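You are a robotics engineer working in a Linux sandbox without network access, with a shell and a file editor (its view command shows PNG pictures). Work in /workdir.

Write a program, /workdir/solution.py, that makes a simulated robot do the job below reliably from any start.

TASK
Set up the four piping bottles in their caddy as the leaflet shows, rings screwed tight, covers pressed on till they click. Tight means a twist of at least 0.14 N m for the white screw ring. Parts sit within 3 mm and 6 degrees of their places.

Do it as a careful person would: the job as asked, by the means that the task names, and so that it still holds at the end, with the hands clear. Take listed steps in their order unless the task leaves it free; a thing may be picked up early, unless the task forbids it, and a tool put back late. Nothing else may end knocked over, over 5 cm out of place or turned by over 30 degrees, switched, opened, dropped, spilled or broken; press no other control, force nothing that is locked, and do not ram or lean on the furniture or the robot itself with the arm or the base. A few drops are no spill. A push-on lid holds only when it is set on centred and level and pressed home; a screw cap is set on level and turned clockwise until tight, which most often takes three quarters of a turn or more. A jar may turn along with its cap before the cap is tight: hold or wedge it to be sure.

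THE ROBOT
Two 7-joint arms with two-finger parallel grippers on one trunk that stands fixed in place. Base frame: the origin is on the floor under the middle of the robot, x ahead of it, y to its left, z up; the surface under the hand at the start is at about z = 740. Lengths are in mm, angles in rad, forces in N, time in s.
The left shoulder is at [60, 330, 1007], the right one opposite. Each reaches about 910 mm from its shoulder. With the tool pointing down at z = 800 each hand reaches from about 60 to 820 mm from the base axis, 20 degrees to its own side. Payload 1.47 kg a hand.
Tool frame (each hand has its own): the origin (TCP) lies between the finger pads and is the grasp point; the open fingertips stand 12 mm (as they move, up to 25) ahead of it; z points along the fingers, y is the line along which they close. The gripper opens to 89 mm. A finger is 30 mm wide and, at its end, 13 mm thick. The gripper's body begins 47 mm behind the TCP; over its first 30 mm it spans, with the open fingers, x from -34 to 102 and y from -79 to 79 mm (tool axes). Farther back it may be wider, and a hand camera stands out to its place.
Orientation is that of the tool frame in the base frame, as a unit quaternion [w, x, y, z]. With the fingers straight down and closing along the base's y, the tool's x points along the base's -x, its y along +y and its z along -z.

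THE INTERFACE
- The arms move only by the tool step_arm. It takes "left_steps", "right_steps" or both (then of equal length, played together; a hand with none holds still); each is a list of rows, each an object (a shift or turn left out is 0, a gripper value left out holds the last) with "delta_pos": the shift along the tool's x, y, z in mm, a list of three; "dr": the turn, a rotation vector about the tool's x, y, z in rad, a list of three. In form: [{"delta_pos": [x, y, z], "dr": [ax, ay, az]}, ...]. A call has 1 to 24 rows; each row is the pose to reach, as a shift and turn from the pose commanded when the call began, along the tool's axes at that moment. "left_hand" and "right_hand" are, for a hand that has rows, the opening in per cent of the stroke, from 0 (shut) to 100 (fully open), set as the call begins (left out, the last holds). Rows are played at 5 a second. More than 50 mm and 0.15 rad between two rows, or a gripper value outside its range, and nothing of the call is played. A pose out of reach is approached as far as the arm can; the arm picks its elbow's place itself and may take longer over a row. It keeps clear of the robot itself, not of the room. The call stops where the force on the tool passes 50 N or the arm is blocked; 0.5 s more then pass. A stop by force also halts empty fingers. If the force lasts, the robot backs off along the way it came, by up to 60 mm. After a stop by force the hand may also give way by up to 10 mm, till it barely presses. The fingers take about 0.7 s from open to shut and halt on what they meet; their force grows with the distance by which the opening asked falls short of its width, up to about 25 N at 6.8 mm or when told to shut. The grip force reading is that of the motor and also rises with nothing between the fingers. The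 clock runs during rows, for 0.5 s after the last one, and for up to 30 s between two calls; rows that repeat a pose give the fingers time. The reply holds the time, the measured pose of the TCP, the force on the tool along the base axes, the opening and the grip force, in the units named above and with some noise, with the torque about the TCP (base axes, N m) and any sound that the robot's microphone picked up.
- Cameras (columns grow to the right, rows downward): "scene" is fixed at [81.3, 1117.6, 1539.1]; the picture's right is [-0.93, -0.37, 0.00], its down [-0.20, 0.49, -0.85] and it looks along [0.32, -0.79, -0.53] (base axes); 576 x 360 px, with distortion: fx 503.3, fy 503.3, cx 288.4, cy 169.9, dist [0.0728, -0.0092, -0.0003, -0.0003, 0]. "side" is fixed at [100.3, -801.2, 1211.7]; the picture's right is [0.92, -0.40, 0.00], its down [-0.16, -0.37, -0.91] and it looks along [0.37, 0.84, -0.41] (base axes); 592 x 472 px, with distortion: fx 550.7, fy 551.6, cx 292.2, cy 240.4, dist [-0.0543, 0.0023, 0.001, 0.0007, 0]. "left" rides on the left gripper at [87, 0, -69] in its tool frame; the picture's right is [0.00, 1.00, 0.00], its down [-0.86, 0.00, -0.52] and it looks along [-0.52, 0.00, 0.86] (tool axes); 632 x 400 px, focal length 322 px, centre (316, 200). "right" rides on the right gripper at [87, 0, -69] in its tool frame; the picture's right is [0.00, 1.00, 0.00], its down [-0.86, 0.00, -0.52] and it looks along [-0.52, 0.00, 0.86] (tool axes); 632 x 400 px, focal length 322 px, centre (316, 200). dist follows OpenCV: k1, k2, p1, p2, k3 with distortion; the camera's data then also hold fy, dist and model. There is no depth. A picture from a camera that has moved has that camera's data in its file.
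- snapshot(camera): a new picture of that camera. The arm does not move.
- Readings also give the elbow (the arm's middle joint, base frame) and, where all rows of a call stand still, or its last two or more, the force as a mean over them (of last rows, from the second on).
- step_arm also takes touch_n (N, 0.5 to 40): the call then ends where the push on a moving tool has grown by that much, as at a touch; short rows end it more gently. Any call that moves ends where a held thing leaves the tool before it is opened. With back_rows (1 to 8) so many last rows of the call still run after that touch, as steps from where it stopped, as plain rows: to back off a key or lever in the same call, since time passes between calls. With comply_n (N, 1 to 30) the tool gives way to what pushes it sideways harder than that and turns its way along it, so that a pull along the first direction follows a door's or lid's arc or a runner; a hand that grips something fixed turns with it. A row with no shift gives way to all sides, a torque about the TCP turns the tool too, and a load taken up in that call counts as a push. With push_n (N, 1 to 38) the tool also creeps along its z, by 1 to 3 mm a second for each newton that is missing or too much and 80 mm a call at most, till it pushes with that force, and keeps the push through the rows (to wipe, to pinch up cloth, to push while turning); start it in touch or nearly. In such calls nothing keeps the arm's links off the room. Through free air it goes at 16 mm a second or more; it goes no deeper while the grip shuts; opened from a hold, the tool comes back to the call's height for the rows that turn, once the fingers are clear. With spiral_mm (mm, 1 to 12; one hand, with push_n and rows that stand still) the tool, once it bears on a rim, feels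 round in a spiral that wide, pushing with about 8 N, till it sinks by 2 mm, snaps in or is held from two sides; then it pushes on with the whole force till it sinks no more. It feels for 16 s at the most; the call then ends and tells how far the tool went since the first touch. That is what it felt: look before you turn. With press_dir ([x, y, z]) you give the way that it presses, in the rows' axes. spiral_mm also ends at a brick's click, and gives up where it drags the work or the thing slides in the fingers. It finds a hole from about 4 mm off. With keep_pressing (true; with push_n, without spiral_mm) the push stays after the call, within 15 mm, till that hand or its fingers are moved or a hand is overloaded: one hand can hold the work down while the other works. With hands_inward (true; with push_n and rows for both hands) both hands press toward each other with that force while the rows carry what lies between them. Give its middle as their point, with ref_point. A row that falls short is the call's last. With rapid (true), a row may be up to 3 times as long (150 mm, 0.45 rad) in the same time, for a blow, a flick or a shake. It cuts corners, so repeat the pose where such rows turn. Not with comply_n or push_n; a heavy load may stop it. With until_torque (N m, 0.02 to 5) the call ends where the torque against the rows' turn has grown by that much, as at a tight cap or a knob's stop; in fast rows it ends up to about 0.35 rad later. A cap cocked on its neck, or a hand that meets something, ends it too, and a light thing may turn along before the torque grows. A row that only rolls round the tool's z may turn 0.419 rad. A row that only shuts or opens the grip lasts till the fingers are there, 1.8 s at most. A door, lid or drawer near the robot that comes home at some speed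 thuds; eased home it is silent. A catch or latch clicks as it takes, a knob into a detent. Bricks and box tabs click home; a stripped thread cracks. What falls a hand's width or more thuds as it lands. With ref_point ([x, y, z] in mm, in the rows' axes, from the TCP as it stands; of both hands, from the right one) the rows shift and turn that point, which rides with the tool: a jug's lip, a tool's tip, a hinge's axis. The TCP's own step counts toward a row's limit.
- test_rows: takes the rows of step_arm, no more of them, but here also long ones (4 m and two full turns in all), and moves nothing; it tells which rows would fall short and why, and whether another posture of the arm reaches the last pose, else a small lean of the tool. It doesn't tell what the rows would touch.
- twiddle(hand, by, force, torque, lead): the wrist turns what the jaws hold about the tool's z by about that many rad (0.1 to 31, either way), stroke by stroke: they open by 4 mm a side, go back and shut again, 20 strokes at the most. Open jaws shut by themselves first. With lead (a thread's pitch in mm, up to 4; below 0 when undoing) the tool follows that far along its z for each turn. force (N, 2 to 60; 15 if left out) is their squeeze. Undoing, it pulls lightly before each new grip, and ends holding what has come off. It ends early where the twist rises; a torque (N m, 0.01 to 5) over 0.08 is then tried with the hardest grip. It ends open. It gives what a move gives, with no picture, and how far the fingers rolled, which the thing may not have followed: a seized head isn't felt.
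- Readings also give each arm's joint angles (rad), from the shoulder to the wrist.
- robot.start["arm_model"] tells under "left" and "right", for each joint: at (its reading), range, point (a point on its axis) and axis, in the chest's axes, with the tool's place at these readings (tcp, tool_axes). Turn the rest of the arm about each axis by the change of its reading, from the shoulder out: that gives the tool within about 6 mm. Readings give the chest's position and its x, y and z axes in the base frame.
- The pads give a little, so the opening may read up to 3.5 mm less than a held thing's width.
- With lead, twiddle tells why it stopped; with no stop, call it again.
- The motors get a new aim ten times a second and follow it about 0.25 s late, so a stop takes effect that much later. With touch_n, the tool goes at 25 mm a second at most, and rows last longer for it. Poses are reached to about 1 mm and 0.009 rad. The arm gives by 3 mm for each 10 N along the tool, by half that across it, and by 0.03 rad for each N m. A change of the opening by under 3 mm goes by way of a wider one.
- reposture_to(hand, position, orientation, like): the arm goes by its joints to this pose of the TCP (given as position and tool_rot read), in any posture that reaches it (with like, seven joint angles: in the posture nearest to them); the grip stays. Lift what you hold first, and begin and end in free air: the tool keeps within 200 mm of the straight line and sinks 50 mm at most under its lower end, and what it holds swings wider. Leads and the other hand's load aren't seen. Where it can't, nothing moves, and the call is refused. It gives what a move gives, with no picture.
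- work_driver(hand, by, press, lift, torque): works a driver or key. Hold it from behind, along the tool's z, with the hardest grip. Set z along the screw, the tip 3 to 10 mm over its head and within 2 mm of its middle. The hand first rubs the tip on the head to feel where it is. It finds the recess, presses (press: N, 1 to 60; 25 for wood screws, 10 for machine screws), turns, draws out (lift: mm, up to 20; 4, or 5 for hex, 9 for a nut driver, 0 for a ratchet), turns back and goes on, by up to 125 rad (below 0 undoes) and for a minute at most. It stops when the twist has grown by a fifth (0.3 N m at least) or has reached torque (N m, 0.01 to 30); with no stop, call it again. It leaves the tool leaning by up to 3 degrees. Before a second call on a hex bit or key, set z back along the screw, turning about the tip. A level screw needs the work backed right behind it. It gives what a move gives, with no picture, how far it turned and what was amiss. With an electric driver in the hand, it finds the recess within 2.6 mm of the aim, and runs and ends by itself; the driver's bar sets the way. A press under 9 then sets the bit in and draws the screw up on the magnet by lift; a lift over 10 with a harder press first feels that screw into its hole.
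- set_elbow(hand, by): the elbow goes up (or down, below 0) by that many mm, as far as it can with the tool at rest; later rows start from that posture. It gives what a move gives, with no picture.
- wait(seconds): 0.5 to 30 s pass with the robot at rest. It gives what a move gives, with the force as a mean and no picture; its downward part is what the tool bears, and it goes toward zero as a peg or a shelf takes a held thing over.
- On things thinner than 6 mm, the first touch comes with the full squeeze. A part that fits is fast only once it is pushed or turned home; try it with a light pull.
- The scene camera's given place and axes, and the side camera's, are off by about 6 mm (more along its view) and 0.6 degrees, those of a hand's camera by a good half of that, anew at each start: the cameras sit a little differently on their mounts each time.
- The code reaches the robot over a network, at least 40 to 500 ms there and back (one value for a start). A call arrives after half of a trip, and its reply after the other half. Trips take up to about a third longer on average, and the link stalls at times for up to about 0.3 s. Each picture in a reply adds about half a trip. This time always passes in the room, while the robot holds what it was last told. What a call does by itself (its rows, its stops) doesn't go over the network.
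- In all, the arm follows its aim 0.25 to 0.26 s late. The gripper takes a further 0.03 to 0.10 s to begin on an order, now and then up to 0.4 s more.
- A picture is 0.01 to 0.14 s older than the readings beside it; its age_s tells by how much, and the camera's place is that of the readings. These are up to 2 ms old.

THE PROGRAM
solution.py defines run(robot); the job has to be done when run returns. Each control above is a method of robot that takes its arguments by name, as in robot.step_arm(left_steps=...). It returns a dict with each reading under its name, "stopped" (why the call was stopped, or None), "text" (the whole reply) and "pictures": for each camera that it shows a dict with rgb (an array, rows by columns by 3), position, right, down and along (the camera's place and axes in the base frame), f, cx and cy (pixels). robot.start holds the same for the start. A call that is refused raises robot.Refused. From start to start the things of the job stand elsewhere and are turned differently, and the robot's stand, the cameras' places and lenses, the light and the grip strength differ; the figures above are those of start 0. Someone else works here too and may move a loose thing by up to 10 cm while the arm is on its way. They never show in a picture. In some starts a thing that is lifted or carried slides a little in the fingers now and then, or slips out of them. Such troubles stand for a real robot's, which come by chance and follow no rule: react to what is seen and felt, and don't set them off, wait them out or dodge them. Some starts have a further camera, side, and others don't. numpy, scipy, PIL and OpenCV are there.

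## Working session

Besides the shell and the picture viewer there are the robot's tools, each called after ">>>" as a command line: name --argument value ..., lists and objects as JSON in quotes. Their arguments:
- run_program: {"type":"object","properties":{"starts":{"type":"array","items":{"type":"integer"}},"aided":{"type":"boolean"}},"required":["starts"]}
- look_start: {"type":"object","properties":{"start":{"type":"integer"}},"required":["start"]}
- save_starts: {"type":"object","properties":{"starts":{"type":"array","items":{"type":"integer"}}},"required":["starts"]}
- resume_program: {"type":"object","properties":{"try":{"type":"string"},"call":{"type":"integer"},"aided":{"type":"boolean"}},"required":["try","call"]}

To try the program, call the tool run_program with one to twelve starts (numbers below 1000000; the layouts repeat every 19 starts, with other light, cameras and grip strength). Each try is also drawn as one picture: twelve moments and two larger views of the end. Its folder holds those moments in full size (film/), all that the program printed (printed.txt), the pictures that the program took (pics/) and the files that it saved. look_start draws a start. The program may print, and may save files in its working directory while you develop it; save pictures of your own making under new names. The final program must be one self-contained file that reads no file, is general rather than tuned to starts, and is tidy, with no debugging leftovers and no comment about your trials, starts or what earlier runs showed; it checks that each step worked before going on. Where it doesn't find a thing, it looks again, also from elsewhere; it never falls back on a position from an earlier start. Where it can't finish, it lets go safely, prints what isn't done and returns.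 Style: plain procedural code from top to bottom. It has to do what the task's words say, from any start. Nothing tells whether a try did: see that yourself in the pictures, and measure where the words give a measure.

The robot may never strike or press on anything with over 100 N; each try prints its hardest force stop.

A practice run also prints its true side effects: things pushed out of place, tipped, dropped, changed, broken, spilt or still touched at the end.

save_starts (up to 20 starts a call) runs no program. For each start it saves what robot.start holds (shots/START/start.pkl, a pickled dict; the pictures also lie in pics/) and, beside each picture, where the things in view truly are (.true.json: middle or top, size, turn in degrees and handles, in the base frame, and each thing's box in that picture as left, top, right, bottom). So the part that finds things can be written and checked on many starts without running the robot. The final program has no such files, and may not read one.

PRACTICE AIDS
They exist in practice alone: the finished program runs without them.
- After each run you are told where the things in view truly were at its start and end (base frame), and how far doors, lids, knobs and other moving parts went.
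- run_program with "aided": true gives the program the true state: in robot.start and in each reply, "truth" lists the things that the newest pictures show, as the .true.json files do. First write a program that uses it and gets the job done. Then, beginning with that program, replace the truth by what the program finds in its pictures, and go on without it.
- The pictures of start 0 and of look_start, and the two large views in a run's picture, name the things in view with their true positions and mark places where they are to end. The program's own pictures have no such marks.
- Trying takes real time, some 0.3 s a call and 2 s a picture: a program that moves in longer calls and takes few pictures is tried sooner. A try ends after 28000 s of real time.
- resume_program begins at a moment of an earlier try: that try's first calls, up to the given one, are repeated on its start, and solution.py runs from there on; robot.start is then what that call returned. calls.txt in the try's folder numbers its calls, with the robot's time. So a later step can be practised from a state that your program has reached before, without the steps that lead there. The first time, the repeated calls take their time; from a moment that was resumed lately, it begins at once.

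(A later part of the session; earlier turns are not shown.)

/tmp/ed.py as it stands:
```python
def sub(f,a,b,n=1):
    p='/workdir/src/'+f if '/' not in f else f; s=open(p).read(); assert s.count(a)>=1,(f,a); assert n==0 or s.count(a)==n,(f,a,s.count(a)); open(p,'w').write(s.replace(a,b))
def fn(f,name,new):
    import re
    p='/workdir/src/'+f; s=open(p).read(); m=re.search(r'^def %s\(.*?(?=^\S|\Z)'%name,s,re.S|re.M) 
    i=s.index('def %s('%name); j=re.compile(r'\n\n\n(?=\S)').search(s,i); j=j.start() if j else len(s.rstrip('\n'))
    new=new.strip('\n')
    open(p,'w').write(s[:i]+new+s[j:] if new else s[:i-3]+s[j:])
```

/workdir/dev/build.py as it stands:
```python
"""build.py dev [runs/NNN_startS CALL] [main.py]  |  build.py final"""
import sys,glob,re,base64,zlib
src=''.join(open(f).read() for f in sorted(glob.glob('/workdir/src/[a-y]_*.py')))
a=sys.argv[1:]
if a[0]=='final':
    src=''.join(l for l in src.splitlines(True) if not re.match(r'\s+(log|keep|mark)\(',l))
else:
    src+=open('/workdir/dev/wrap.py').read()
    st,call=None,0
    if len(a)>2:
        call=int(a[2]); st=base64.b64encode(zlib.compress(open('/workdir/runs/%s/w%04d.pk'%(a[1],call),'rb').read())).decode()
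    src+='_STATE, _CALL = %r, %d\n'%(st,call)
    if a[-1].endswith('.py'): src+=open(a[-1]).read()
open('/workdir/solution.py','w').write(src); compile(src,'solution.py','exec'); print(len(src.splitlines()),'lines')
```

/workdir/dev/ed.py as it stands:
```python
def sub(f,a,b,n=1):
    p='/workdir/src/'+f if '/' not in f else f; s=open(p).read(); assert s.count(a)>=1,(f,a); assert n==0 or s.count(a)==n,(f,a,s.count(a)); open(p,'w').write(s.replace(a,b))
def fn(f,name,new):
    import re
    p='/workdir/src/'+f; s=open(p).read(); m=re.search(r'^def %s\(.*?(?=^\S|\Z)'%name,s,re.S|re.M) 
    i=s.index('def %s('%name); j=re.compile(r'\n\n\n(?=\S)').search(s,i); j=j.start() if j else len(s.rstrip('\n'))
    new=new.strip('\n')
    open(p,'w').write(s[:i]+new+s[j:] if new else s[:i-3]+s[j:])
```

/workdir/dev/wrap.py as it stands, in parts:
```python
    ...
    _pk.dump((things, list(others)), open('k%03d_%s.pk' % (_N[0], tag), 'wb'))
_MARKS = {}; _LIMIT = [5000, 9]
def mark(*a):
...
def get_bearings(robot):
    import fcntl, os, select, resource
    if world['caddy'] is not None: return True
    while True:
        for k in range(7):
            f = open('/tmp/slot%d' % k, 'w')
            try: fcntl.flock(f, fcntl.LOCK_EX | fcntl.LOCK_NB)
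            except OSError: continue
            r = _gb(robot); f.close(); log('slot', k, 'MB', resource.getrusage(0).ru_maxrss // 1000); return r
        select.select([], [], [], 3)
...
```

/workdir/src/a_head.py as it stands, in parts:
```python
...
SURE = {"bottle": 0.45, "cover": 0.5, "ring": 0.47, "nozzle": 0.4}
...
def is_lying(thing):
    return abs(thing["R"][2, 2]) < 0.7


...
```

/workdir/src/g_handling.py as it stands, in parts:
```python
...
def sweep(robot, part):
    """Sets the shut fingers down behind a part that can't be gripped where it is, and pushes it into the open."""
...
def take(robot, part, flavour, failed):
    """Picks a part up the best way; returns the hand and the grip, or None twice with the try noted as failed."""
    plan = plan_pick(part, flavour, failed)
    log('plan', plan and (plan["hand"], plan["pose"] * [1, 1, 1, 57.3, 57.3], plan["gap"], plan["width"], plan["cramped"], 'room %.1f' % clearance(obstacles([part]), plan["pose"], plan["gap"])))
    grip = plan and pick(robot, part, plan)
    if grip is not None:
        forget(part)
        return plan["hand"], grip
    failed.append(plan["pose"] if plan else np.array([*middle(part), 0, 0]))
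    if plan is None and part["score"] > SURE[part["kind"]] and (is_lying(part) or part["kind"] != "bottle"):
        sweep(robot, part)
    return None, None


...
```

View /tmp/m1.png

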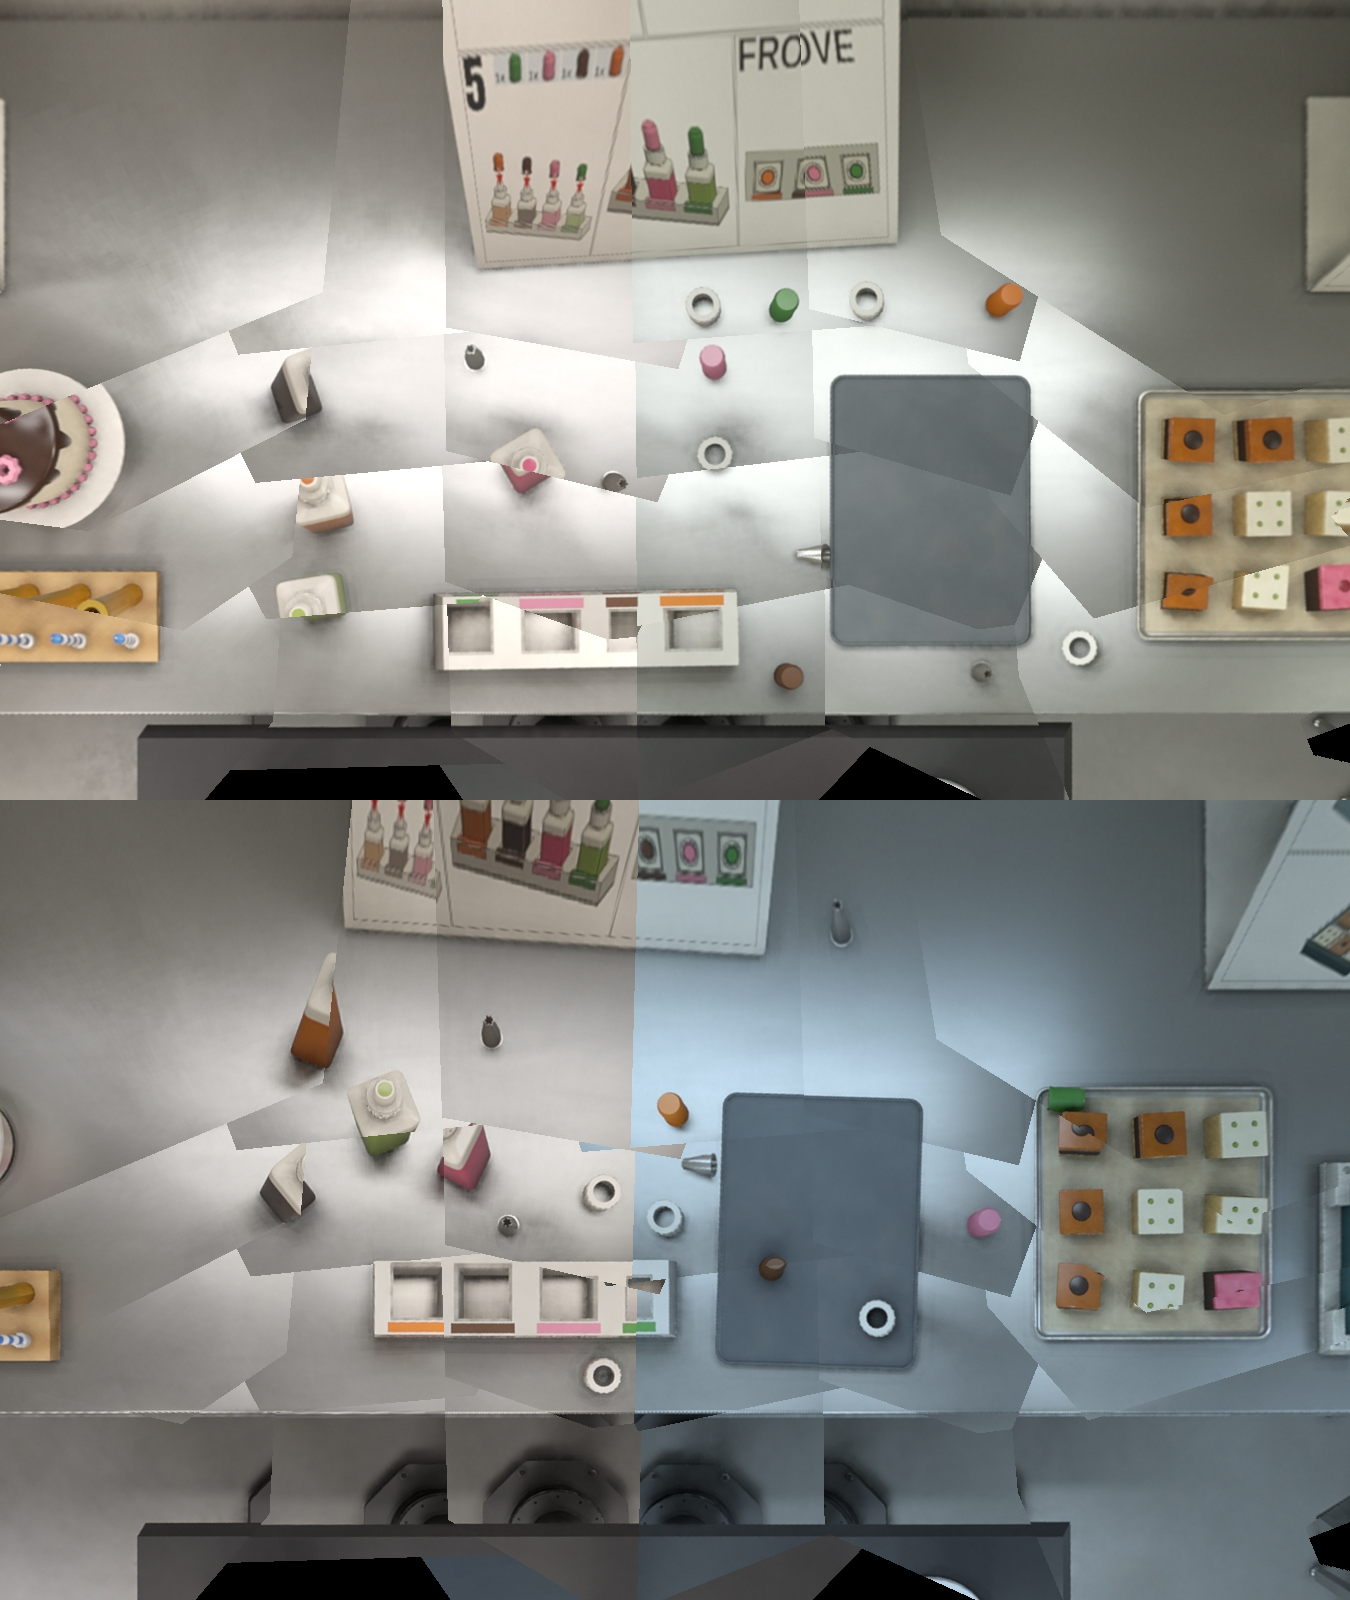

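```bash
cd /workdir; cat > /tmp/e2.py <<'E'
exec(open('/workdir/dev/ed.py').read())
sub('g_handling.py','''    if plan is None and part["score"] > SURE[part["kind"]] and (is_lying(part) or part["kind"] != "bottle"):
        sweep(robot, part)
''','''    doubtful = part["kind"] == "nozzle" and part["score"] <= SURE["nozzle"]
    if plan is None and not doubtful and (is_lying(part) or part["kind"] != "bottle"):
        sweep(robot, part)
''')
E
python3 /tmp/e2.py; sed -i 's/for k in range(7):/for k in range(12):/; s/_LIMIT = \[5000, 9\]/_LIMIT = [7500, 14]/' dev/wrap.py; python3 dev/build.py dev; (nohup sh -c 'for i in $(seq 1 500); do free -m | awk "/Mem/{print \$3,\$7}"; sleep 10; done' > /tmp/mem.txt 2>&1 &)
```

```text
1722 lines
```

>>> run_program --starts '[119,120,121,122,123,124,125,126,127,128,129,130]'

```text
start 119: the program ran to its end; ended at 1745 s after 687 calls; force stops 0; side effects: none; picture: runs/031_start119/film.png
truly, at the start (base frame, mm): bottle caddy middle [428.0, -59.0, 761.0], turned -86.0 degrees; toffee bottle middle [546.0, -110.0, 798.0], turned 38.0 degrees; steel star nozzle middle [627.0, -387.0, 760.0], turned -144.0 degrees; chocolate bottle middle [707.0, 50.0, 798.0], turned 143.0 degrees; steel star nozzle middle [623.0, -94.0, 756.0], turned -6.0 degrees; raspberry bottle middle [596.0, 49.0, 798.0], turned 96.0 degrees; steel star nozzle middle [707.0, -142.0, 756.0], turned -150.0 degrees; pistachio bottle middle [537.0, 169.0, 798.0], turned 42.0 degrees; steel star nozzle middle [551.0, -214.0, 756.0], turned -28.0 degrees; white screw ring middle [504.0, -408.0, 753.0], turned -43.0 degrees; orange tip cover middle [354.0, -296.0, 757.0], turned -79.0 degrees; white screw ring middle [353.0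, -367.0, 749.0], turned 0.0 degrees; brown tip cover middle [699.0, -347.0, 757.0], turned -174.0 degrees; white screw ring middle [626.0, -437.0, 753.0], turned 8.0 degrees; pink tip cover middle [450.0, -304.0, 761.0], turned 14.0 degrees; white screw ring middle [452.0, -528.0, 749.0], turned -41.0 degrees
truly, at the end (base frame, mm): bottle caddy middle [428.0, -59.0, 761.0], turned -86.0 degrees; toffee bottle middle [420.0, 53.0, 806.0], turned 94.0 degrees; steel star nozzle middle [436.0, -171.0, 870.0], turned -52.0 degrees; chocolate bottle middle [426.0, -22.0, 806.0], turned 94.0 degrees; steel star nozzle middle [431.0, -96.0, 870.0], turned 53.0 degrees; raspberry bottle middle [431.0, -96.0, 806.0], turned -175.0 degrees; steel star nozzle middle [420.0, 53.0, 870.0], turned -39.0 degrees; pistachio bottle middle [436.0, -171.0, 806.0], turned 94.0 degrees; steel star nozzle middle [426.0, -22.0, 870.0], turned 55.0 degrees; white screw ring middle [426.0, -22.0, 849.0], turned 158.0 degrees; orange tip cover middle [420.0, 53.0, 875.0], turned -31.0 degrees; white screw ring middle [420.0, 53.0, 849.0], turned -156.0 degrees; brown tip cover middle [426.0, -22.0, 875.0], turned -127.0 degrees; white screw ring middle [431.0, -96.0, 849.0], turned 168.0 degrees; pink tip cover middle [431.0, -96.0, 875.0], turned 116.0 degrees; white screw ring middle [436.0, -171.0, 849.0], turned -163.0 degrees
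All four bottles are set up.

start 120: the program crashed; ended at 2186 s after 1215 calls; force stops 0; side effects: none; picture: runs/031_start120/film.png
truly, at the start (base frame, mm): bottle caddy middle [364.0, 64.0, 761.0], turned 121.0 degrees; toffee bottle middle [420.0, -141.0, 798.0], turned -133.0 degrees; steel star nozzle middle [619.0, -448.0, 756.0], turned -63.0 degrees; chocolate bottle middle [546.0, -4.0, 798.0], turned 59.0 degrees; steel star nozzle middle [371.0, -602.0, 753.0], turned 49.0 degrees; raspberry bottle middle [520.0, -176.0, 798.0], turned -40.0 degrees; steel star nozzle middle [565.0, -106.0, 756.0], turned -162.0 degrees; pistachio bottle middle [521.0, 145.0, 798.0], turned -111.0 degrees; steel star nozzle middle [425.0, -202.0, 756.0], turned 80.0 degrees; white screw ring middle [341.0, -409.0, 753.0], turned -105.0 degrees; orange tip cover middle [614.0, -321.0, 757.0], turned 18.0 degrees; white screw ring middle [262.0, -143.0, 749.0], turned -9.0 degrees; brown tip cover middle [622.0, -167.0, 757.0], turned 131.0 degrees; white screw ring middle [279.0, -334.0, 749.0], turned 56.0 degrees; pink tip cover middle [318.0, -507.0, 757.0], turned 37.0 degrees; white screw ring middle [298.0, -224.0, 749.0], turned 50.0 degrees
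truly, at the end (base frame, mm): bottle caddy middle [364.0, 64.0, 761.0], turned 121.0 degrees; toffee bottle middle [422.0, -33.0, 806.0], turned -59.0 degrees; steel star nozzle middle [384.0, 31.0, 870.0], turned 118.0 degrees; chocolate bottle middle [384.0, 31.0, 806.0], turned 121.0 degrees; steel star nozzle middle [370.0, -604.0, 752.0], turned 36.0 degrees; raspberry bottle middle [345.0, 97.0, 806.0], turned 31.0 degrees; steel star nozzle middle [307.0, 161.0, 870.0], turned -145.0 degrees; pistachio bottle middle [307.0, 160.0, 806.0], turned -148.0 degrees; steel star nozzle middle [345.0, 97.0, 870.0], turned 127.0 degrees; white screw ring middle [341.0, -409.0, 753.0], turned -105.0 degrees; orange tip cover middle [614.0, -321.0, 757.0], turned 18.0 degrees; white screw ring middle [262.0, -143.0, 749.0], turned -9.0 degrees; brown tip cover middle [622.0, -167.0, 757.0], turned 131.0 degrees; white screw ring middle [279.0, -334.0, 749.0], turned 56.0 degrees; pink tip cover middle [318.0, -507.0, 757.0], turned 37.0 degrees; white screw ring middle [298.0, -224.0, 749.0], turned 50.0 degrees
Traceback (most recent call last):
  File "solution.py", line 1717, in run
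    (_MAIN or _run)(robot)
    ~~~~~~~~~~~~~~~^^^^^^^
  File "solution.py", line 1650, in run
    do_job(robot)
    ~~~~~~^^^^^^^
  File "solution.py", line 1641, in do_job
    set_up(robot, kind, flavour)
    ~~~~~~^^^^^^^^^^^^^^^^^^^^^^
  File "solution.py", line 1525, in set_up
    mark(kind, flavour)
    ~~~~^^^^^^^^^^^^^^^
  File "solution.py", line 1696, in mark
    mark('end'); raise SystemError('watchdog')
                 ^^^^^^^^^^^^^^^^^^^^^^^^^^^^^
SystemError: watchdog

start 121: the program ran to its end; ended at 1881 s after 726 calls; force stops 0; side effects: none; picture: runs/031_start121/film.png
truly, at the start (base frame, mm): bottle caddy middle [392.0, 229.0, 761.0], turned 56.0 degrees; toffee bottle middle [502.0, -1.0, 798.0], turned 10.0 degrees; steel star nozzle middle [315.0, 7.0, 756.0], turned -155.0 degrees; chocolate bottle middle [588.0, 153.0, 798.0], turned 94.0 degrees; steel star nozzle middle [297.0, -168.0, 756.0], turned -117.0 degrees; raspberry bottle middle [588.0, -100.0, 798.0], turned -120.0 degrees; steel star nozzle middle [566.0, 38.0, 756.0], turned 109.0 degrees; pistachio bottle middle [438.0, 38.0, 798.0], turned -2.0 degrees; steel star nozzle middle [360.0, -337.0, 760.0], turned -144.0 degrees; white screw ring middle [657.0, -279.0, 749.0], turned 41.0 degrees; orange tip cover middle [599.0, -264.0, 757.0], turned -91.0 degrees; white screw ring middle [257.0, 25.0, 749.0], turned -36.0 degrees; brown tip cover middle [595.0, -194.0, 757.0], turned 32.0 degrees; white screw ring middle [482.0, -82.0, 749.0], turned 38.0 degrees; pink tip cover middle [528.0, -453.0, 757.0], turned -170.0 degrees; white screw ring middle [279.0, -282.0, 749.0], turned 16.0 degrees
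truly, at the end (base frame, mm): bottle caddy middle [476.0, 256.0, 761.0], turned 55.0 degrees; toffee bottle middle [412.0, 163.0, 806.0], turned 56.0 degrees; steel star nozzle middle [498.0, 286.0, 870.0], turned -85.0 degrees; chocolate bottle middle [455.0, 225.0, 806.0], turned 145.0 degrees; steel star nozzle middle [454.0, 225.0, 870.0], turned -59.0 degrees; raspberry bottle middle [498.0, 286.0, 806.0], turned 146.0 degrees; steel star nozzle middle [541.0, 347.0, 870.0], turned 133.0 degrees; pistachio bottle middle [541.0, 348.0, 806.0], turned 55.0 degrees; steel star nozzle middle [412.0, 164.0, 870.0], turned -112.0 degrees; white screw ring middle [455.0, 225.0, 849.0], turned -119.0 degrees; orange tip cover middle [412.0, 163.0, 875.0], turned 39.0 degrees; white screw ring middle [541.0, 348.0, 849.0], turned 158.0 degrees; brown tip cover middle [455.0, 225.0, 875.0], turned 64.0 degrees; white screw ring middle [498.0, 286.0, 849.0], turned -170.0 degrees; pink tip cover middle [498.0, 286.0, 875.0], turned 162.0 degrees; white screw ring middle [412.0, 163.0, 849.0], turned 178.0 degrees
All four bottles are set up.

start 122: the program ran to its end; ended at 2688 s after 989 calls; force stops 0; side effects: none; picture: runs/031_start122/film.png
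truly, at the start (base frame, mm): bottle caddy middle [403.0, 18.0, 761.0], turned -90.0 degrees; toffee bottle middle [552.0, 264.0, 798.0], turned 104.0 degrees; steel star nozzle middle [490.0, -10.0, 756.0], turned -115.0 degrees; chocolate bottle middle [450.0, 260.0, 798.0], turned 179.0 degrees; steel star nozzle middle [382.0, -162.0, 748.0], turned 72.0 degrees; raspberry bottle middle [315.0, -122.0, 798.0], turned 161.0 degrees; steel star nozzle middle [599.0, 23.0, 756.0], turned -32.0 degrees; pistachio bottle middle [719.0, 184.0, 798.0], turned 58.0 degrees; steel star nozzle middle [600.0, -455.0, 748.0], turned 2.0 degrees; white screw ring middle [703.0, -395.0, 749.0], turned 146.0 degrees; orange tip cover middle [572.0, -27.0, 757.0], turned 46.0 degrees; white screw ring middle [558.0, -352.0, 753.0], turned -178.0 degrees; brown tip cover middle [539.0, -429.0, 757.0], turned -64.0 degrees; white screw ring middle [325.0, -371.0, 749.0], turned 29.0 degrees; pink tip cover middle [411.0, -279.0, 761.0], turned -122.0 degrees; white screw ring middle [502.0, -98.0, 749.0], turned -67.0 degrees
truly, at the end (base frame, mm): bottle caddy middle [403.0, 18.0, 761.0], turned -91.0 degrees; toffee bottle middle [404.0, 130.0, 806.0], turned 1.0 degrees; steel star nozzle middle [404.0, 130.0, 870.0], turned 109.0 degrees; chocolate bottle middle [404.0, 55.0, 806.0], turned -179.0 degrees; steel star nozzle middle [403.0, -20.0, 870.0], turned -61.0 degrees; raspberry bottle middle [403.0, -20.0, 806.0], turned 178.0 degrees; pistachio bottle middle [402.0, -94.0, 806.0], turned 89.0 degrees; steel star nozzle middle [404.0, 55.0, 870.0], turned -38.0 degrees; white screw ring middle [402.0, -94.0, 849.0], turned -26.0 degrees; orange tip cover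 middle [404.0, 130.0, 875.0], turned 17.0 degrees; white screw ring middle [404.0, 55.0, 849.0], turned 54.0 degrees; brown tip cover middle [404.0, 55.0, 875.0], turned 22.0 degrees; white screw ring middle [403.0, -20.0, 849.0], turned -48.0 degrees; pink tip cover middle [403.0, -20.0, 875.0], turned -136.0 degrees; white screw ring middle [404.0, 130.0, 849.0], turned -114.0 degrees; green tip cover middle [402.0, -94.0, 875.0], turned -138.0 degrees
All four bottles are set up.

start 123: the program ran to its end; ended at 1832 s after 711 calls; force stops 0; side effects: none; picture: runs/031_start123/film.png
truly, at the start (base frame, mm): bottle caddy middle [386.0, 22.0, 761.0], turned -99.0 degrees; toffee bottle middle [377.0, 227.0, 798.0], turned 135.0 degrees; steel star nozzle middle [513.0, -135.0, 756.0], turned -25.0 degrees; chocolate bottle middle [521.0, 182.0, 798.0], turned 120.0 degrees; steel star nozzle middle [564.0, -152.0, 756.0], turned -125.0 degrees; raspberry bottle middle [565.0, 289.0, 798.0], turned 177.0 degrees; steel star nozzle middle [669.0, -308.0, 756.0], turned 25.0 degrees; pistachio bottle middle [526.0, 20.0, 798.0], turned 48.0 degrees; steel star nozzle middle [535.0, 93.0, 756.0], turned -68.0 degrees; white screw ring middle [700.0, -410.0, 749.0], turned -26.0 degrees; orange tip cover middle [589.0, 7.0, 757.0], turned 117.0 degrees; white screw ring middle [643.0, -198.0, 749.0], turned -24.0 degrees; brown tip cover middle [397.0, -324.0, 761.0], turned 78.0 degrees; white screw ring middle [337.0, -394.0, 749.0], turned -21.0 degrees; pink tip cover middle [328.0, -310.0, 757.0], turned -38.0 degrees; white screw ring middle [476.0, -359.0, 753.0], turned 9.0 degrees
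truly, at the end (base frame, mm): bottle caddy middle [386.0, 22.0, 761.0], turned -99.0 degrees; toffee bottle middle [403.0, 132.0, 806.0], turned 172.0 degrees; steel star nozzle middle [392.0, 59.0, 870.0], turned 12.0 degrees; chocolate bottle middle [392.0, 59.0, 806.0], turned 82.0 degrees; steel star nozzle middle [380.0, -16.0, 870.0], turned -10.0 degrees; raspberry bottle middle [380.0, -15.0, 806.0], turned 172.0 degrees; steel star nozzle middle [369.0, -90.0, 870.0], turned -159.0 degrees; pistachio bottle middle [369.0, -89.0, 806.0], turned 82.0 degrees; steel star nozzle middle [403.0, 132.0, 870.0], turned -92.0 degrees; white screw ring middle [369.0, -89.0, 849.0], turned 107.0 degrees; orange tip cover middle [403.0, 132.0, 875.0], turned 138.0 degrees; white screw ring middle [403.0, 132.0, 849.0], turned -89.0 degrees; brown tip cover middle [392.0, 59.0, 875.0], turned 130.0 degrees; white screw ring middle [380.0, -15.0, 849.0], turned -112.0 degrees; pink tip cover middle [380.0, -15.0, 875.0], turned 97.0 degrees; white screw ring middle [392.0, 59.0, 849.0], turned -54.0 degrees
All four bottles are set up.

start 124: the program ran to its end; ended at 2051 s after 838 calls; force stops 0; side effects: none; picture: runs/031_start124/film.png
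truly, at the start (base frame, mm): bottle caddy middle [421.0, -57.0, 761.0], turned -97.0 degrees; toffee bottle middle [634.0, 119.0, 798.0], turned -31.0 degrees; steel star nozzle middle [805.0, -324.0, 756.0], turned -16.0 degrees; chocolate bottle middle [638.0, 37.0, 798.0], turned 22.0 degrees; steel star nozzle middle [743.0, -244.0, 756.0], turned 77.0 degrees; raspberry bottle middle [542.0, 310.0, 798.0], turned -150.0 degrees; steel star nozzle middle [496.0, -484.0, 756.0], turned -85.0 degrees; pistachio bottle middle [690.0, -52.0, 798.0], turned -172.0 degrees; steel star nozzle middle [598.0, -392.0, 760.0], turned 172.0 degrees; white screw ring middle [612.0, -261.0, 753.0], turned 77.0 degrees; orange tip cover middle [711.0, -191.0, 757.0], turned -162.0 degrees; white screw ring middle [518.0, -107.0, 749.0], turned 50.0 degrees; brown tip cover middle [663.0, -111.0, 757.0], turned 19.0 degrees; white screw ring middle [598.0, -68.0, 749.0], turned 112.0 degrees; pink tip cover middle [752.0, -368.0, 757.0], turned 39.0 degrees; white screw ring middle [387.0, -266.0, 749.0], turned -66.0 degrees
truly, at the end (base frame, mm): bottle caddy middle [421.0, -57.0, 761.0], turned -97.0 degrees; toffee bottle middle [435.0, 55.0, 806.0], turned 173.0 degrees; steel star nozzle middle [426.0, -20.0, 870.0], turned 98.0 degrees; chocolate bottle middle [426.0, -20.0, 806.0], turned 85.0 degrees; steel star nozzle middle [434.0, 55.0, 870.0], turned 114.0 degrees; raspberry bottle middle [416.0, -94.0, 806.0], turned -96.0 degrees; steel star nozzle middle [407.0, -168.0, 870.0], turned -30.0 degrees; pistachio bottle middle [406.0, -169.0, 806.0], turned -97.0 degrees; steel star nozzle middle [416.0, -94.0, 870.0], turned -137.0 degrees; white screw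 ring middle [416.0, -94.0, 849.0], turned -123.0 degrees; orange tip cover middle [435.0, 55.0, 875.0], turned -154.0 degrees; white screw ring middle [426.0, -20.0, 849.0], turned 98.0 degrees; brown tip cover middle [426.0, -20.0, 875.0], turned 74.0 degrees; white screw ring middle [435.0, 55.0, 849.0], turned -100.0 degrees; pink tip cover middle [416.0, -94.0, 875.0], turned 74.0 degrees; white screw ring middle [406.0, -169.0, 849.0], turned -53.0 degrees
All four bottles are set up.

start 125: the program ran to its end; ended at 1981 s after 757 calls; force stops 0; side effects: none; picture: runs/031_start125/film.png
truly, at the start (base frame, mm): bottle caddy middle [305.0, 30.0, 761.0], turned -87.0 degrees; toffee bottle middle [484.0, -6.0, 798.0], turned -37.0 degrees; steel star nozzle middle [481.0, -78.0, 756.0], turned 5.0 degrees; chocolate bottle middle [495.0, 212.0, 798.0], turned 107.0 degrees; steel star nozzle middle [619.0, 41.0, 756.0], turned -5.0 degrees; raspberry bottle middle [578.0, 286.0, 798.0], turned 92.0 degrees; steel star nozzle middle [512.0, 56.0, 756.0], turned -150.0 degrees; pistachio bottle middle [404.0, 260.0, 798.0], turned 168.0 degrees; steel star nozzle middle [554.0, -121.0, 756.0], turned -121.0 degrees; white screw ring middle [610.0, -20.0, 749.0], turned -55.0 degrees; orange tip cover middle [521.0, -278.0, 761.0], turned 62.0 degrees; white screw ring middle [333.0, -209.0, 753.0], turned -113.0 degrees; brown tip cover middle [404.0, -132.0, 757.0], turned -124.0 degrees; white screw ring middle [395.0, -345.0, 753.0], turned 144.0 degrees; pink tip cover middle [565.0, -439.0, 757.0], turned 166.0 degrees; white screw ring middle [320.0, -437.0, 749.0], turned 173.0 degrees
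truly, at the end (base frame, mm): bottle caddy middle [305.0, 30.0, 761.0], turned -87.0 degrees; toffee bottle middle [299.0, 142.0, 806.0], turned 3.0 degrees; steel star nozzle middle [307.0, -8.0, 870.0], turned -6.0 degrees; chocolate bottle middle [303.0, 67.0, 806.0], turned -176.0 degrees; steel star nozzle middle [302.0, 67.0, 870.0], turned -77.0 degrees; raspberry bottle middle [307.0, -8.0, 806.0], turned 93.0 degrees; pistachio bottle middle [311.0, -83.0, 806.0], turned -177.0 degrees; steel star nozzle middle [311.0, -83.0, 870.0], turned -132.0 degrees; white screw ring middle [299.0, 142.0, 849.0], turned 119.0 degrees; orange tip cover middle [299.0, 142.0, 875.0], turned 77.0 degrees; white screw ring middle [303.0, 67.0, 849.0], turned 62.0 degrees; brown tip cover middle [303.0, 67.0, 875.0], turned 116.0 degrees; white screw ring middle [307.0, -8.0, 849.0], turned 34.0 degrees; pink tip cover middle [307.0, -8.0, 875.0], turned -86.0 degrees; white screw ring middle [311.0, -83.0, 849.0], turned -27.0 degrees; green tip cover middle [311.0, -83.0, 875.0], turned -101.0 degrees
All four bottles are set up.

start 126: the program ran to its end; ended at 2032 s after 802 calls; force stops 0; side effects: none; picture: runs/031_start126/film.png
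truly, at the start (base frame, mm): bottle caddy middle [400.0, 75.0, 761.0], turned -90.0 degrees; toffee bottle middle [657.0, 283.0, 798.0], turned 68.0 degrees; steel star nozzle middle [661.0, 109.0, 756.0], turned 58.0 degrees; chocolate bottle middle [504.0, 312.0, 798.0], turned -51.0 degrees; steel star nozzle middle [764.0, -242.0, 756.0], turned -66.0 degrees; raspberry bottle middle [537.0, 136.0, 798.0], turned 64.0 degrees; steel star nozzle middle [532.0, -99.0, 748.0], turned 6.0 degrees; pistachio bottle middle [569.0, 218.0, 798.0], turned -158.0 degrees; steel star nozzle middle [473.0, 92.0, 756.0], turned -18.0 degrees; white screw ring middle [379.0, -278.0, 753.0], turned 22.0 degrees; orange tip cover middle [585.0, -76.0, 757.0], turned -127.0 degrees; white screw ring middle [504.0, 1.0, 749.0], turned -12.0 degrees; brown tip cover middle [430.0, -171.0, 761.0], turned 30.0 degrees; white screw ring middle [325.0, 1.0, 749.0], turned 42.0 degrees; pink tip cover middle [475.0, -379.0, 757.0], turned -120.0 degrees; white screw ring middle [479.0, -68.0, 749.0], turned 21.0 degrees
truly, at the end (base frame, mm): bottle caddy middle [400.0, 75.0, 761.0], turned -90.0 degrees; toffee bottle middle [400.0, 187.0, 806.0], turned 1.0 degrees; steel star nozzle middle [400.0, 188.0, 870.0], turned 43.0 degrees; chocolate bottle middle [400.0, 112.0, 806.0], turned 1.0 degrees; steel star nozzle middle [401.0, -38.0, 870.0], turned 70.0 degrees; raspberry bottle middle [400.0, 37.0, 806.0], turned 90.0 degrees; steel star nozzle middle [399.0, 37.0, 870.0], turned -34.0 degrees; pistachio bottle middle [400.0, -37.0, 806.0], turned -88.0 degrees; steel star nozzle middle [400.0, 112.0, 870.0], turned -173.0 degrees; white screw ring middle [400.0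, -37.0, 849.0], turned -137.0 degrees; orange tip cover middle [400.0, 187.0, 875.0], turned -50.0 degrees; white screw ring middle [400.0, 112.0, 849.0], turned -82.0 degrees; brown tip cover middle [400.0, 112.0, 875.0], turned 56.0 degrees; white screw ring middle [400.0, 187.0, 849.0], turned -146.0 degrees; pink tip cover middle [400.0, 37.0, 875.0], turned -30.0 degrees; white screw ring middle [400.0, 37.0, 849.0], turned 41.0 degrees
All four bottles are set up.

start 127: the program ran to its end; ended at 1980 s after 803 calls; force stops 0; side effects: none; picture: runs/031_start127/film.png
truly, at the start (base frame, mm): bottle caddy middle [423.0, 93.0, 761.0], turned -86.0 degrees; toffee bottle middle [646.0, 138.0, 798.0], turned 93.0 degrees; steel star nozzle middle [588.0, -21.0, 748.0], turned -6.0 degrees; chocolate bottle middle [577.0, 126.0, 798.0], turned 156.0 degrees; steel star nozzle middle [695.0, 4.0, 756.0], turned -166.0 degrees; raspberry bottle middle [536.0, 20.0, 798.0], turned 80.0 degrees; steel star nozzle middle [677.0, 54.0, 756.0], turned -176.0 degrees; pistachio bottle middle [498.0, 453.0, 798.0], turned 87.0 degrees; steel star nozzle middle [627.0, -20.0, 756.0], turned -79.0 degrees; white screw ring middle [491.0, -363.0, 749.0], turned 178.0 degrees; orange tip cover middle [427.0, -371.0, 757.0], turned -170.0 degrees; white screw ring middle [709.0, -171.0, 749.0], turned -99.0 degrees; brown tip cover middle [380.0, -121.0, 757.0], turned 15.0 degrees; white screw ring middle [711.0, -284.0, 749.0], turned -177.0 degrees; pink tip cover middle [383.0, -246.0, 757.0], turned 44.0 degrees; white screw ring middle [514.0, -45.0, 749.0], turned 89.0 degrees
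truly, at the end (base frame, mm): bottle caddy middle [423.0, 93.0, 761.0], turned -86.0 degrees; toffee bottle middle [415.0, 206.0, 806.0], turned 5.0 degrees; steel star nozzle middle [433.0, -19.0, 870.0], turned -88.0 degrees; chocolate bottle middle [420.0, 131.0, 806.0], turned 6.0 degrees; steel star nozzle middle [421.0, 131.0, 870.0], turned -128.0 degrees; raspberry bottle middle [426.0, 56.0, 806.0], turned -174.0 degrees; steel star nozzle middle [415.0, 206.0, 870.0], turned 116.0 degrees; pistachio bottle middle [433.0, -19.0, 806.0], turned 95.0 degrees; steel star nozzle middle [426.0, 56.0, 870.0], turned -41.0 degrees; white screw ring middle [426.0, 56.0, 849.0], turned 75.0 degrees; orange tip cover middle [415.0, 206.0, 875.0], turned -90.0 degrees; white screw ring middle [420.0, 131.0, 849.0], turned -12.0 degrees; brown tip cover middle [420.0, 131.0, 875.0], turned -39.0 degrees; white screw ring middle [433.0, -19.0, 849.0], turned 10.0 degrees; pink tip cover middle [426.0, 56.0, 875.0], turned 86.0 degrees; white screw ring middle [415.0, 206.0, 849.0], turned 101.0 degrees
All four bottles are set up.

start 128: the program ran to its end; ended at 2004 s after 738 calls; force stops 0; side effects: none; picture: runs/031_start128/film.png
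truly, at the start (base frame, mm): bottle caddy middle [271.0, 96.0, 761.0], turned -92.0 degrees; toffee bottle middle [547.0, 225.0, 798.0], turned 102.0 degrees; steel star nozzle middle [393.0, -41.0, 756.0], turned 176.0 degrees; chocolate bottle middle [423.0, 256.0, 798.0], turned 52.0 degrees; steel star nozzle middle [572.0, -324.0, 756.0], turned -103.0 degrees; raspberry bottle middle [346.0, 410.0, 798.0], turned -76.0 degrees; steel star nozzle middle [452.0, -364.0, 753.0], turned -11.0 degrees; pistachio bottle middle [558.0, 305.0, 798.0], turned -79.0 degrees; steel star nozzle middle [420.0, -316.0, 760.0], turned 169.0 degrees; white screw ring middle [342.0, -97.0, 749.0], turned 149.0 degrees; orange tip cover middle [240.0, -421.0, 757.0], turned -70.0 degrees; white screw ring middle [204.0, -228.0, 749.0], turned 122.0 degrees; brown tip cover middle [296.0, -444.0, 757.0], turned 48.0 degrees; white screw ring middle [464.0, 54.0, 749.0], turned 40.0 degrees; pink tip cover middle [492.0, -6.0, 757.0], turned -8.0 degrees; white screw ring middle [247.0, -143.0, 749.0], turned 96.0 degrees
truly, at the end (base frame, mm): bottle caddy middle [271.0, 96.0, 761.0], turned -92.0 degrees; toffee bottle middle [275.0, 208.0, 806.0], turned -1.0 degrees; steel star nozzle middle [275.0, 209.0, 870.0], turned 162.0 degrees; chocolate bottle middle [273.0, 133.0, 806.0], turned 88.0 degrees; steel star nozzle middle [270.0, 58.0, 870.0], turned -90.0 degrees; raspberry bottle middle [269.0, 58.0, 806.0], turned -92.0 degrees; steel star nozzle middle [266.0, -17.0, 870.0], turned -30.0 degrees; pistachio bottle middle [267.0, -17.0, 806.0], turned -92.0 degrees; steel star nozzle middle [273.0, 133.0, 870.0], turned -133.0 degrees; white screw ring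 middle [273.0, 133.0, 849.0], turned -43.0 degrees; orange tip cover middle [275.0, 208.0, 875.0], turned -25.0 degrees; white screw ring middle [269.0, 58.0, 849.0], turned -116.0 degrees; brown tip cover middle [273.0, 133.0, 875.0], turned 133.0 degrees; white screw ring middle [275.0, 208.0, 849.0], turned -132.0 degrees; pink tip cover middle [269.0, 58.0, 875.0], turned 4.0 degrees; white screw ring middle [267.0, -17.0, 849.0], turned -87.0 degrees
All four bottles are set up.

start 129: the program ran to its end; ended at 2105 s after 980 calls; force stops 0; side effects: none; picture: runs/031_start129/film.png
truly, at the start (base frame, mm): bottle caddy middle [469.0, 65.0, 761.0], turned 78.0 degrees; toffee bottle middle [591.0, 69.0, 798.0], turned 151.0 degrees; steel star nozzle middle [588.0, -174.0, 756.0], turned -153.0 degrees; chocolate bottle middle [675.0, 51.0, 798.0], turned 66.0 degrees; steel star nozzle middle [385.0, -131.0, 756.0], turned -129.0 degrees; raspberry bottle middle [659.0, 169.0, 798.0], turned -83.0 degrees; steel star nozzle middle [495.0, -149.0, 756.0], turned -45.0 degrees; pistachio bottle middle [494.0, 296.0, 798.0], turned -78.0 degrees; steel star nozzle middle [797.0, -217.0, 756.0], turned 11.0 degrees; white screw ring middle [621.0, -64.0, 749.0], turned 33.0 degrees; orange tip cover middle [639.0, -485.0, 757.0], turned 146.0 degrees; white screw ring middle [380.0, -453.0, 749.0], turned -23.0 degrees; brown tip cover middle [493.0, -480.0, 757.0], turned 53.0 degrees; white screw ring middle [351.0, -229.0, 749.0], turned -9.0 degrees; pink tip cover middle [464.0, -314.0, 761.0], turned -177.0 degrees; white screw ring middle [712.0, -125.0, 749.0], turned -172.0 degrees
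truly, at the end (base frame, mm): bottle caddy middle [469.0, 65.0, 761.0], turned 78.0 degrees; toffee bottle middle [445.0, -45.0, 806.0], turned 168.0 degrees; steel star nozzle middle [462.0, 29.0, 870.0], turned -117.0 degrees; chocolate bottle middle [461.0, 28.0, 806.0], turned -11.0 degrees; steel star nozzle middle [492.0, 176.0, 870.0], turned -125.0 degrees; raspberry bottle middle [476.0, 102.0, 806.0], turned -11.0 degrees; steel star nozzle middle [476.0, 103.0, 870.0], turned -100.0 degrees; pistachio bottle middle [492.0, 175.0, 806.0], turned -11.0 degrees; steel star nozzle middle [444.0, -45.0, 870.0], turned 133.0 degrees; white screw ring middle [461.0, 28.0, 849.0], turned 148.0 degrees; orange tip cover middle [639.0, -485.0, 757.0], turned 146.0 degrees; white screw ring middle [476.0, 102.0, 849.0], turned -121.0 degrees; brown tip cover middle [493.0, -480.0, 757.0], turned 53.0 degrees; white screw ring middle [492.0, 175.0, 849.0], turned -177.0 degrees; pink tip cover middle [464.0, -314.0, 761.0], turned -177.0 degrees; white screw ring middle [1016.0, -250.0, 757.0], turned -18.0 degrees
Not in place or not fast: toffee ring, toffee cover, chocolate cover, raspberry cover, pistachio cover.

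start 130: the program ran to its end; ended at 1776 s after 664 calls; force stops 0; side effects: none; picture: runs/031_start130/film.png
truly, at the start (base frame, mm): bottle caddy middle [345.0, 18.0, 761.0], turned -94.0 degrees; toffee bottle middle [482.0, -66.0, 798.0], turned -83.0 degrees; steel star nozzle middle [493.0, -438.0, 756.0], turned -89.0 degrees; chocolate bottle middle [642.0, 261.0, 798.0], turned -32.0 degrees; steel star nozzle middle [284.0, -371.0, 756.0], turned 42.0 degrees; raspberry bottle middle [584.0, 375.0, 798.0], turned -111.0 degrees; steel star nozzle middle [332.0, -446.0, 756.0], turned -116.0 degrees; pistachio bottle middle [297.0, 279.0, 798.0], turned 98.0 degrees; steel star nozzle middle [257.0, -261.0, 756.0], turned -79.0 degrees; white screw ring middle [470.0, -209.0, 753.0], turned 1.0 degrees; orange tip cover middle [265.0, -195.0, 757.0], turned -14.0 degrees; white screw ring middle [472.0, -130.0, 749.0], turned -133.0 degrees; brown tip cover middle [499.0, 36.0, 757.0], turned 174.0 degrees; white screw ring middle [623.0, 63.0, 749.0], turned -65.0 degrees; pink tip cover middle [698.0, -286.0, 757.0], turned 64.0 degrees; white screw ring middle [623.0, -243.0, 749.0], turned 107.0 degrees
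truly, at the end (base frame, mm): bottle caddy middle [345.0, 18.0, 761.0], turned -94.0 degrees; toffee bottle middle [352.0, 129.0, 806.0], turned -94.0 degrees; steel star nozzle middle [336.0, -94.0, 870.0], turned -6.0 degrees; chocolate bottle middle [348.0, 55.0, 806.0], turned -4.0 degrees; steel star nozzle middle [348.0, 55.0, 870.0], turned 68.0 degrees; raspberry bottle middle [342.0, -20.0, 806.0], turned -93.0 degrees; steel star nozzle middle [342.0, -20.0, 870.0], turned -29.0 degrees; pistachio bottle middle [336.0, -94.0, 806.0], turned -5.0 degrees; steel star nozzle middle [353.0, 130.0, 870.0], turned -66.0 degrees; white screw ring middle [342.0, -20.0, 849.0], turned -177.0 degrees; orange tip cover middle [352.0, 129.0, 875.0], turned -62.0 degrees; white screw ring middle [348.0, 55.0, 849.0], turned 63.0 degrees; brown tip cover middle [348.0, 55.0, 875.0], turned 169.0 degrees; white screw ring middle [352.0, 129.0, 849.0], turned -154.0 degrees; pink tip cover middle [342.0, -20.0, 875.0], turned 121.0 degrees; white screw ring middle [336.0, -94.0, 849.0], turned -133.0 degrees
All four bottles are set up.
```

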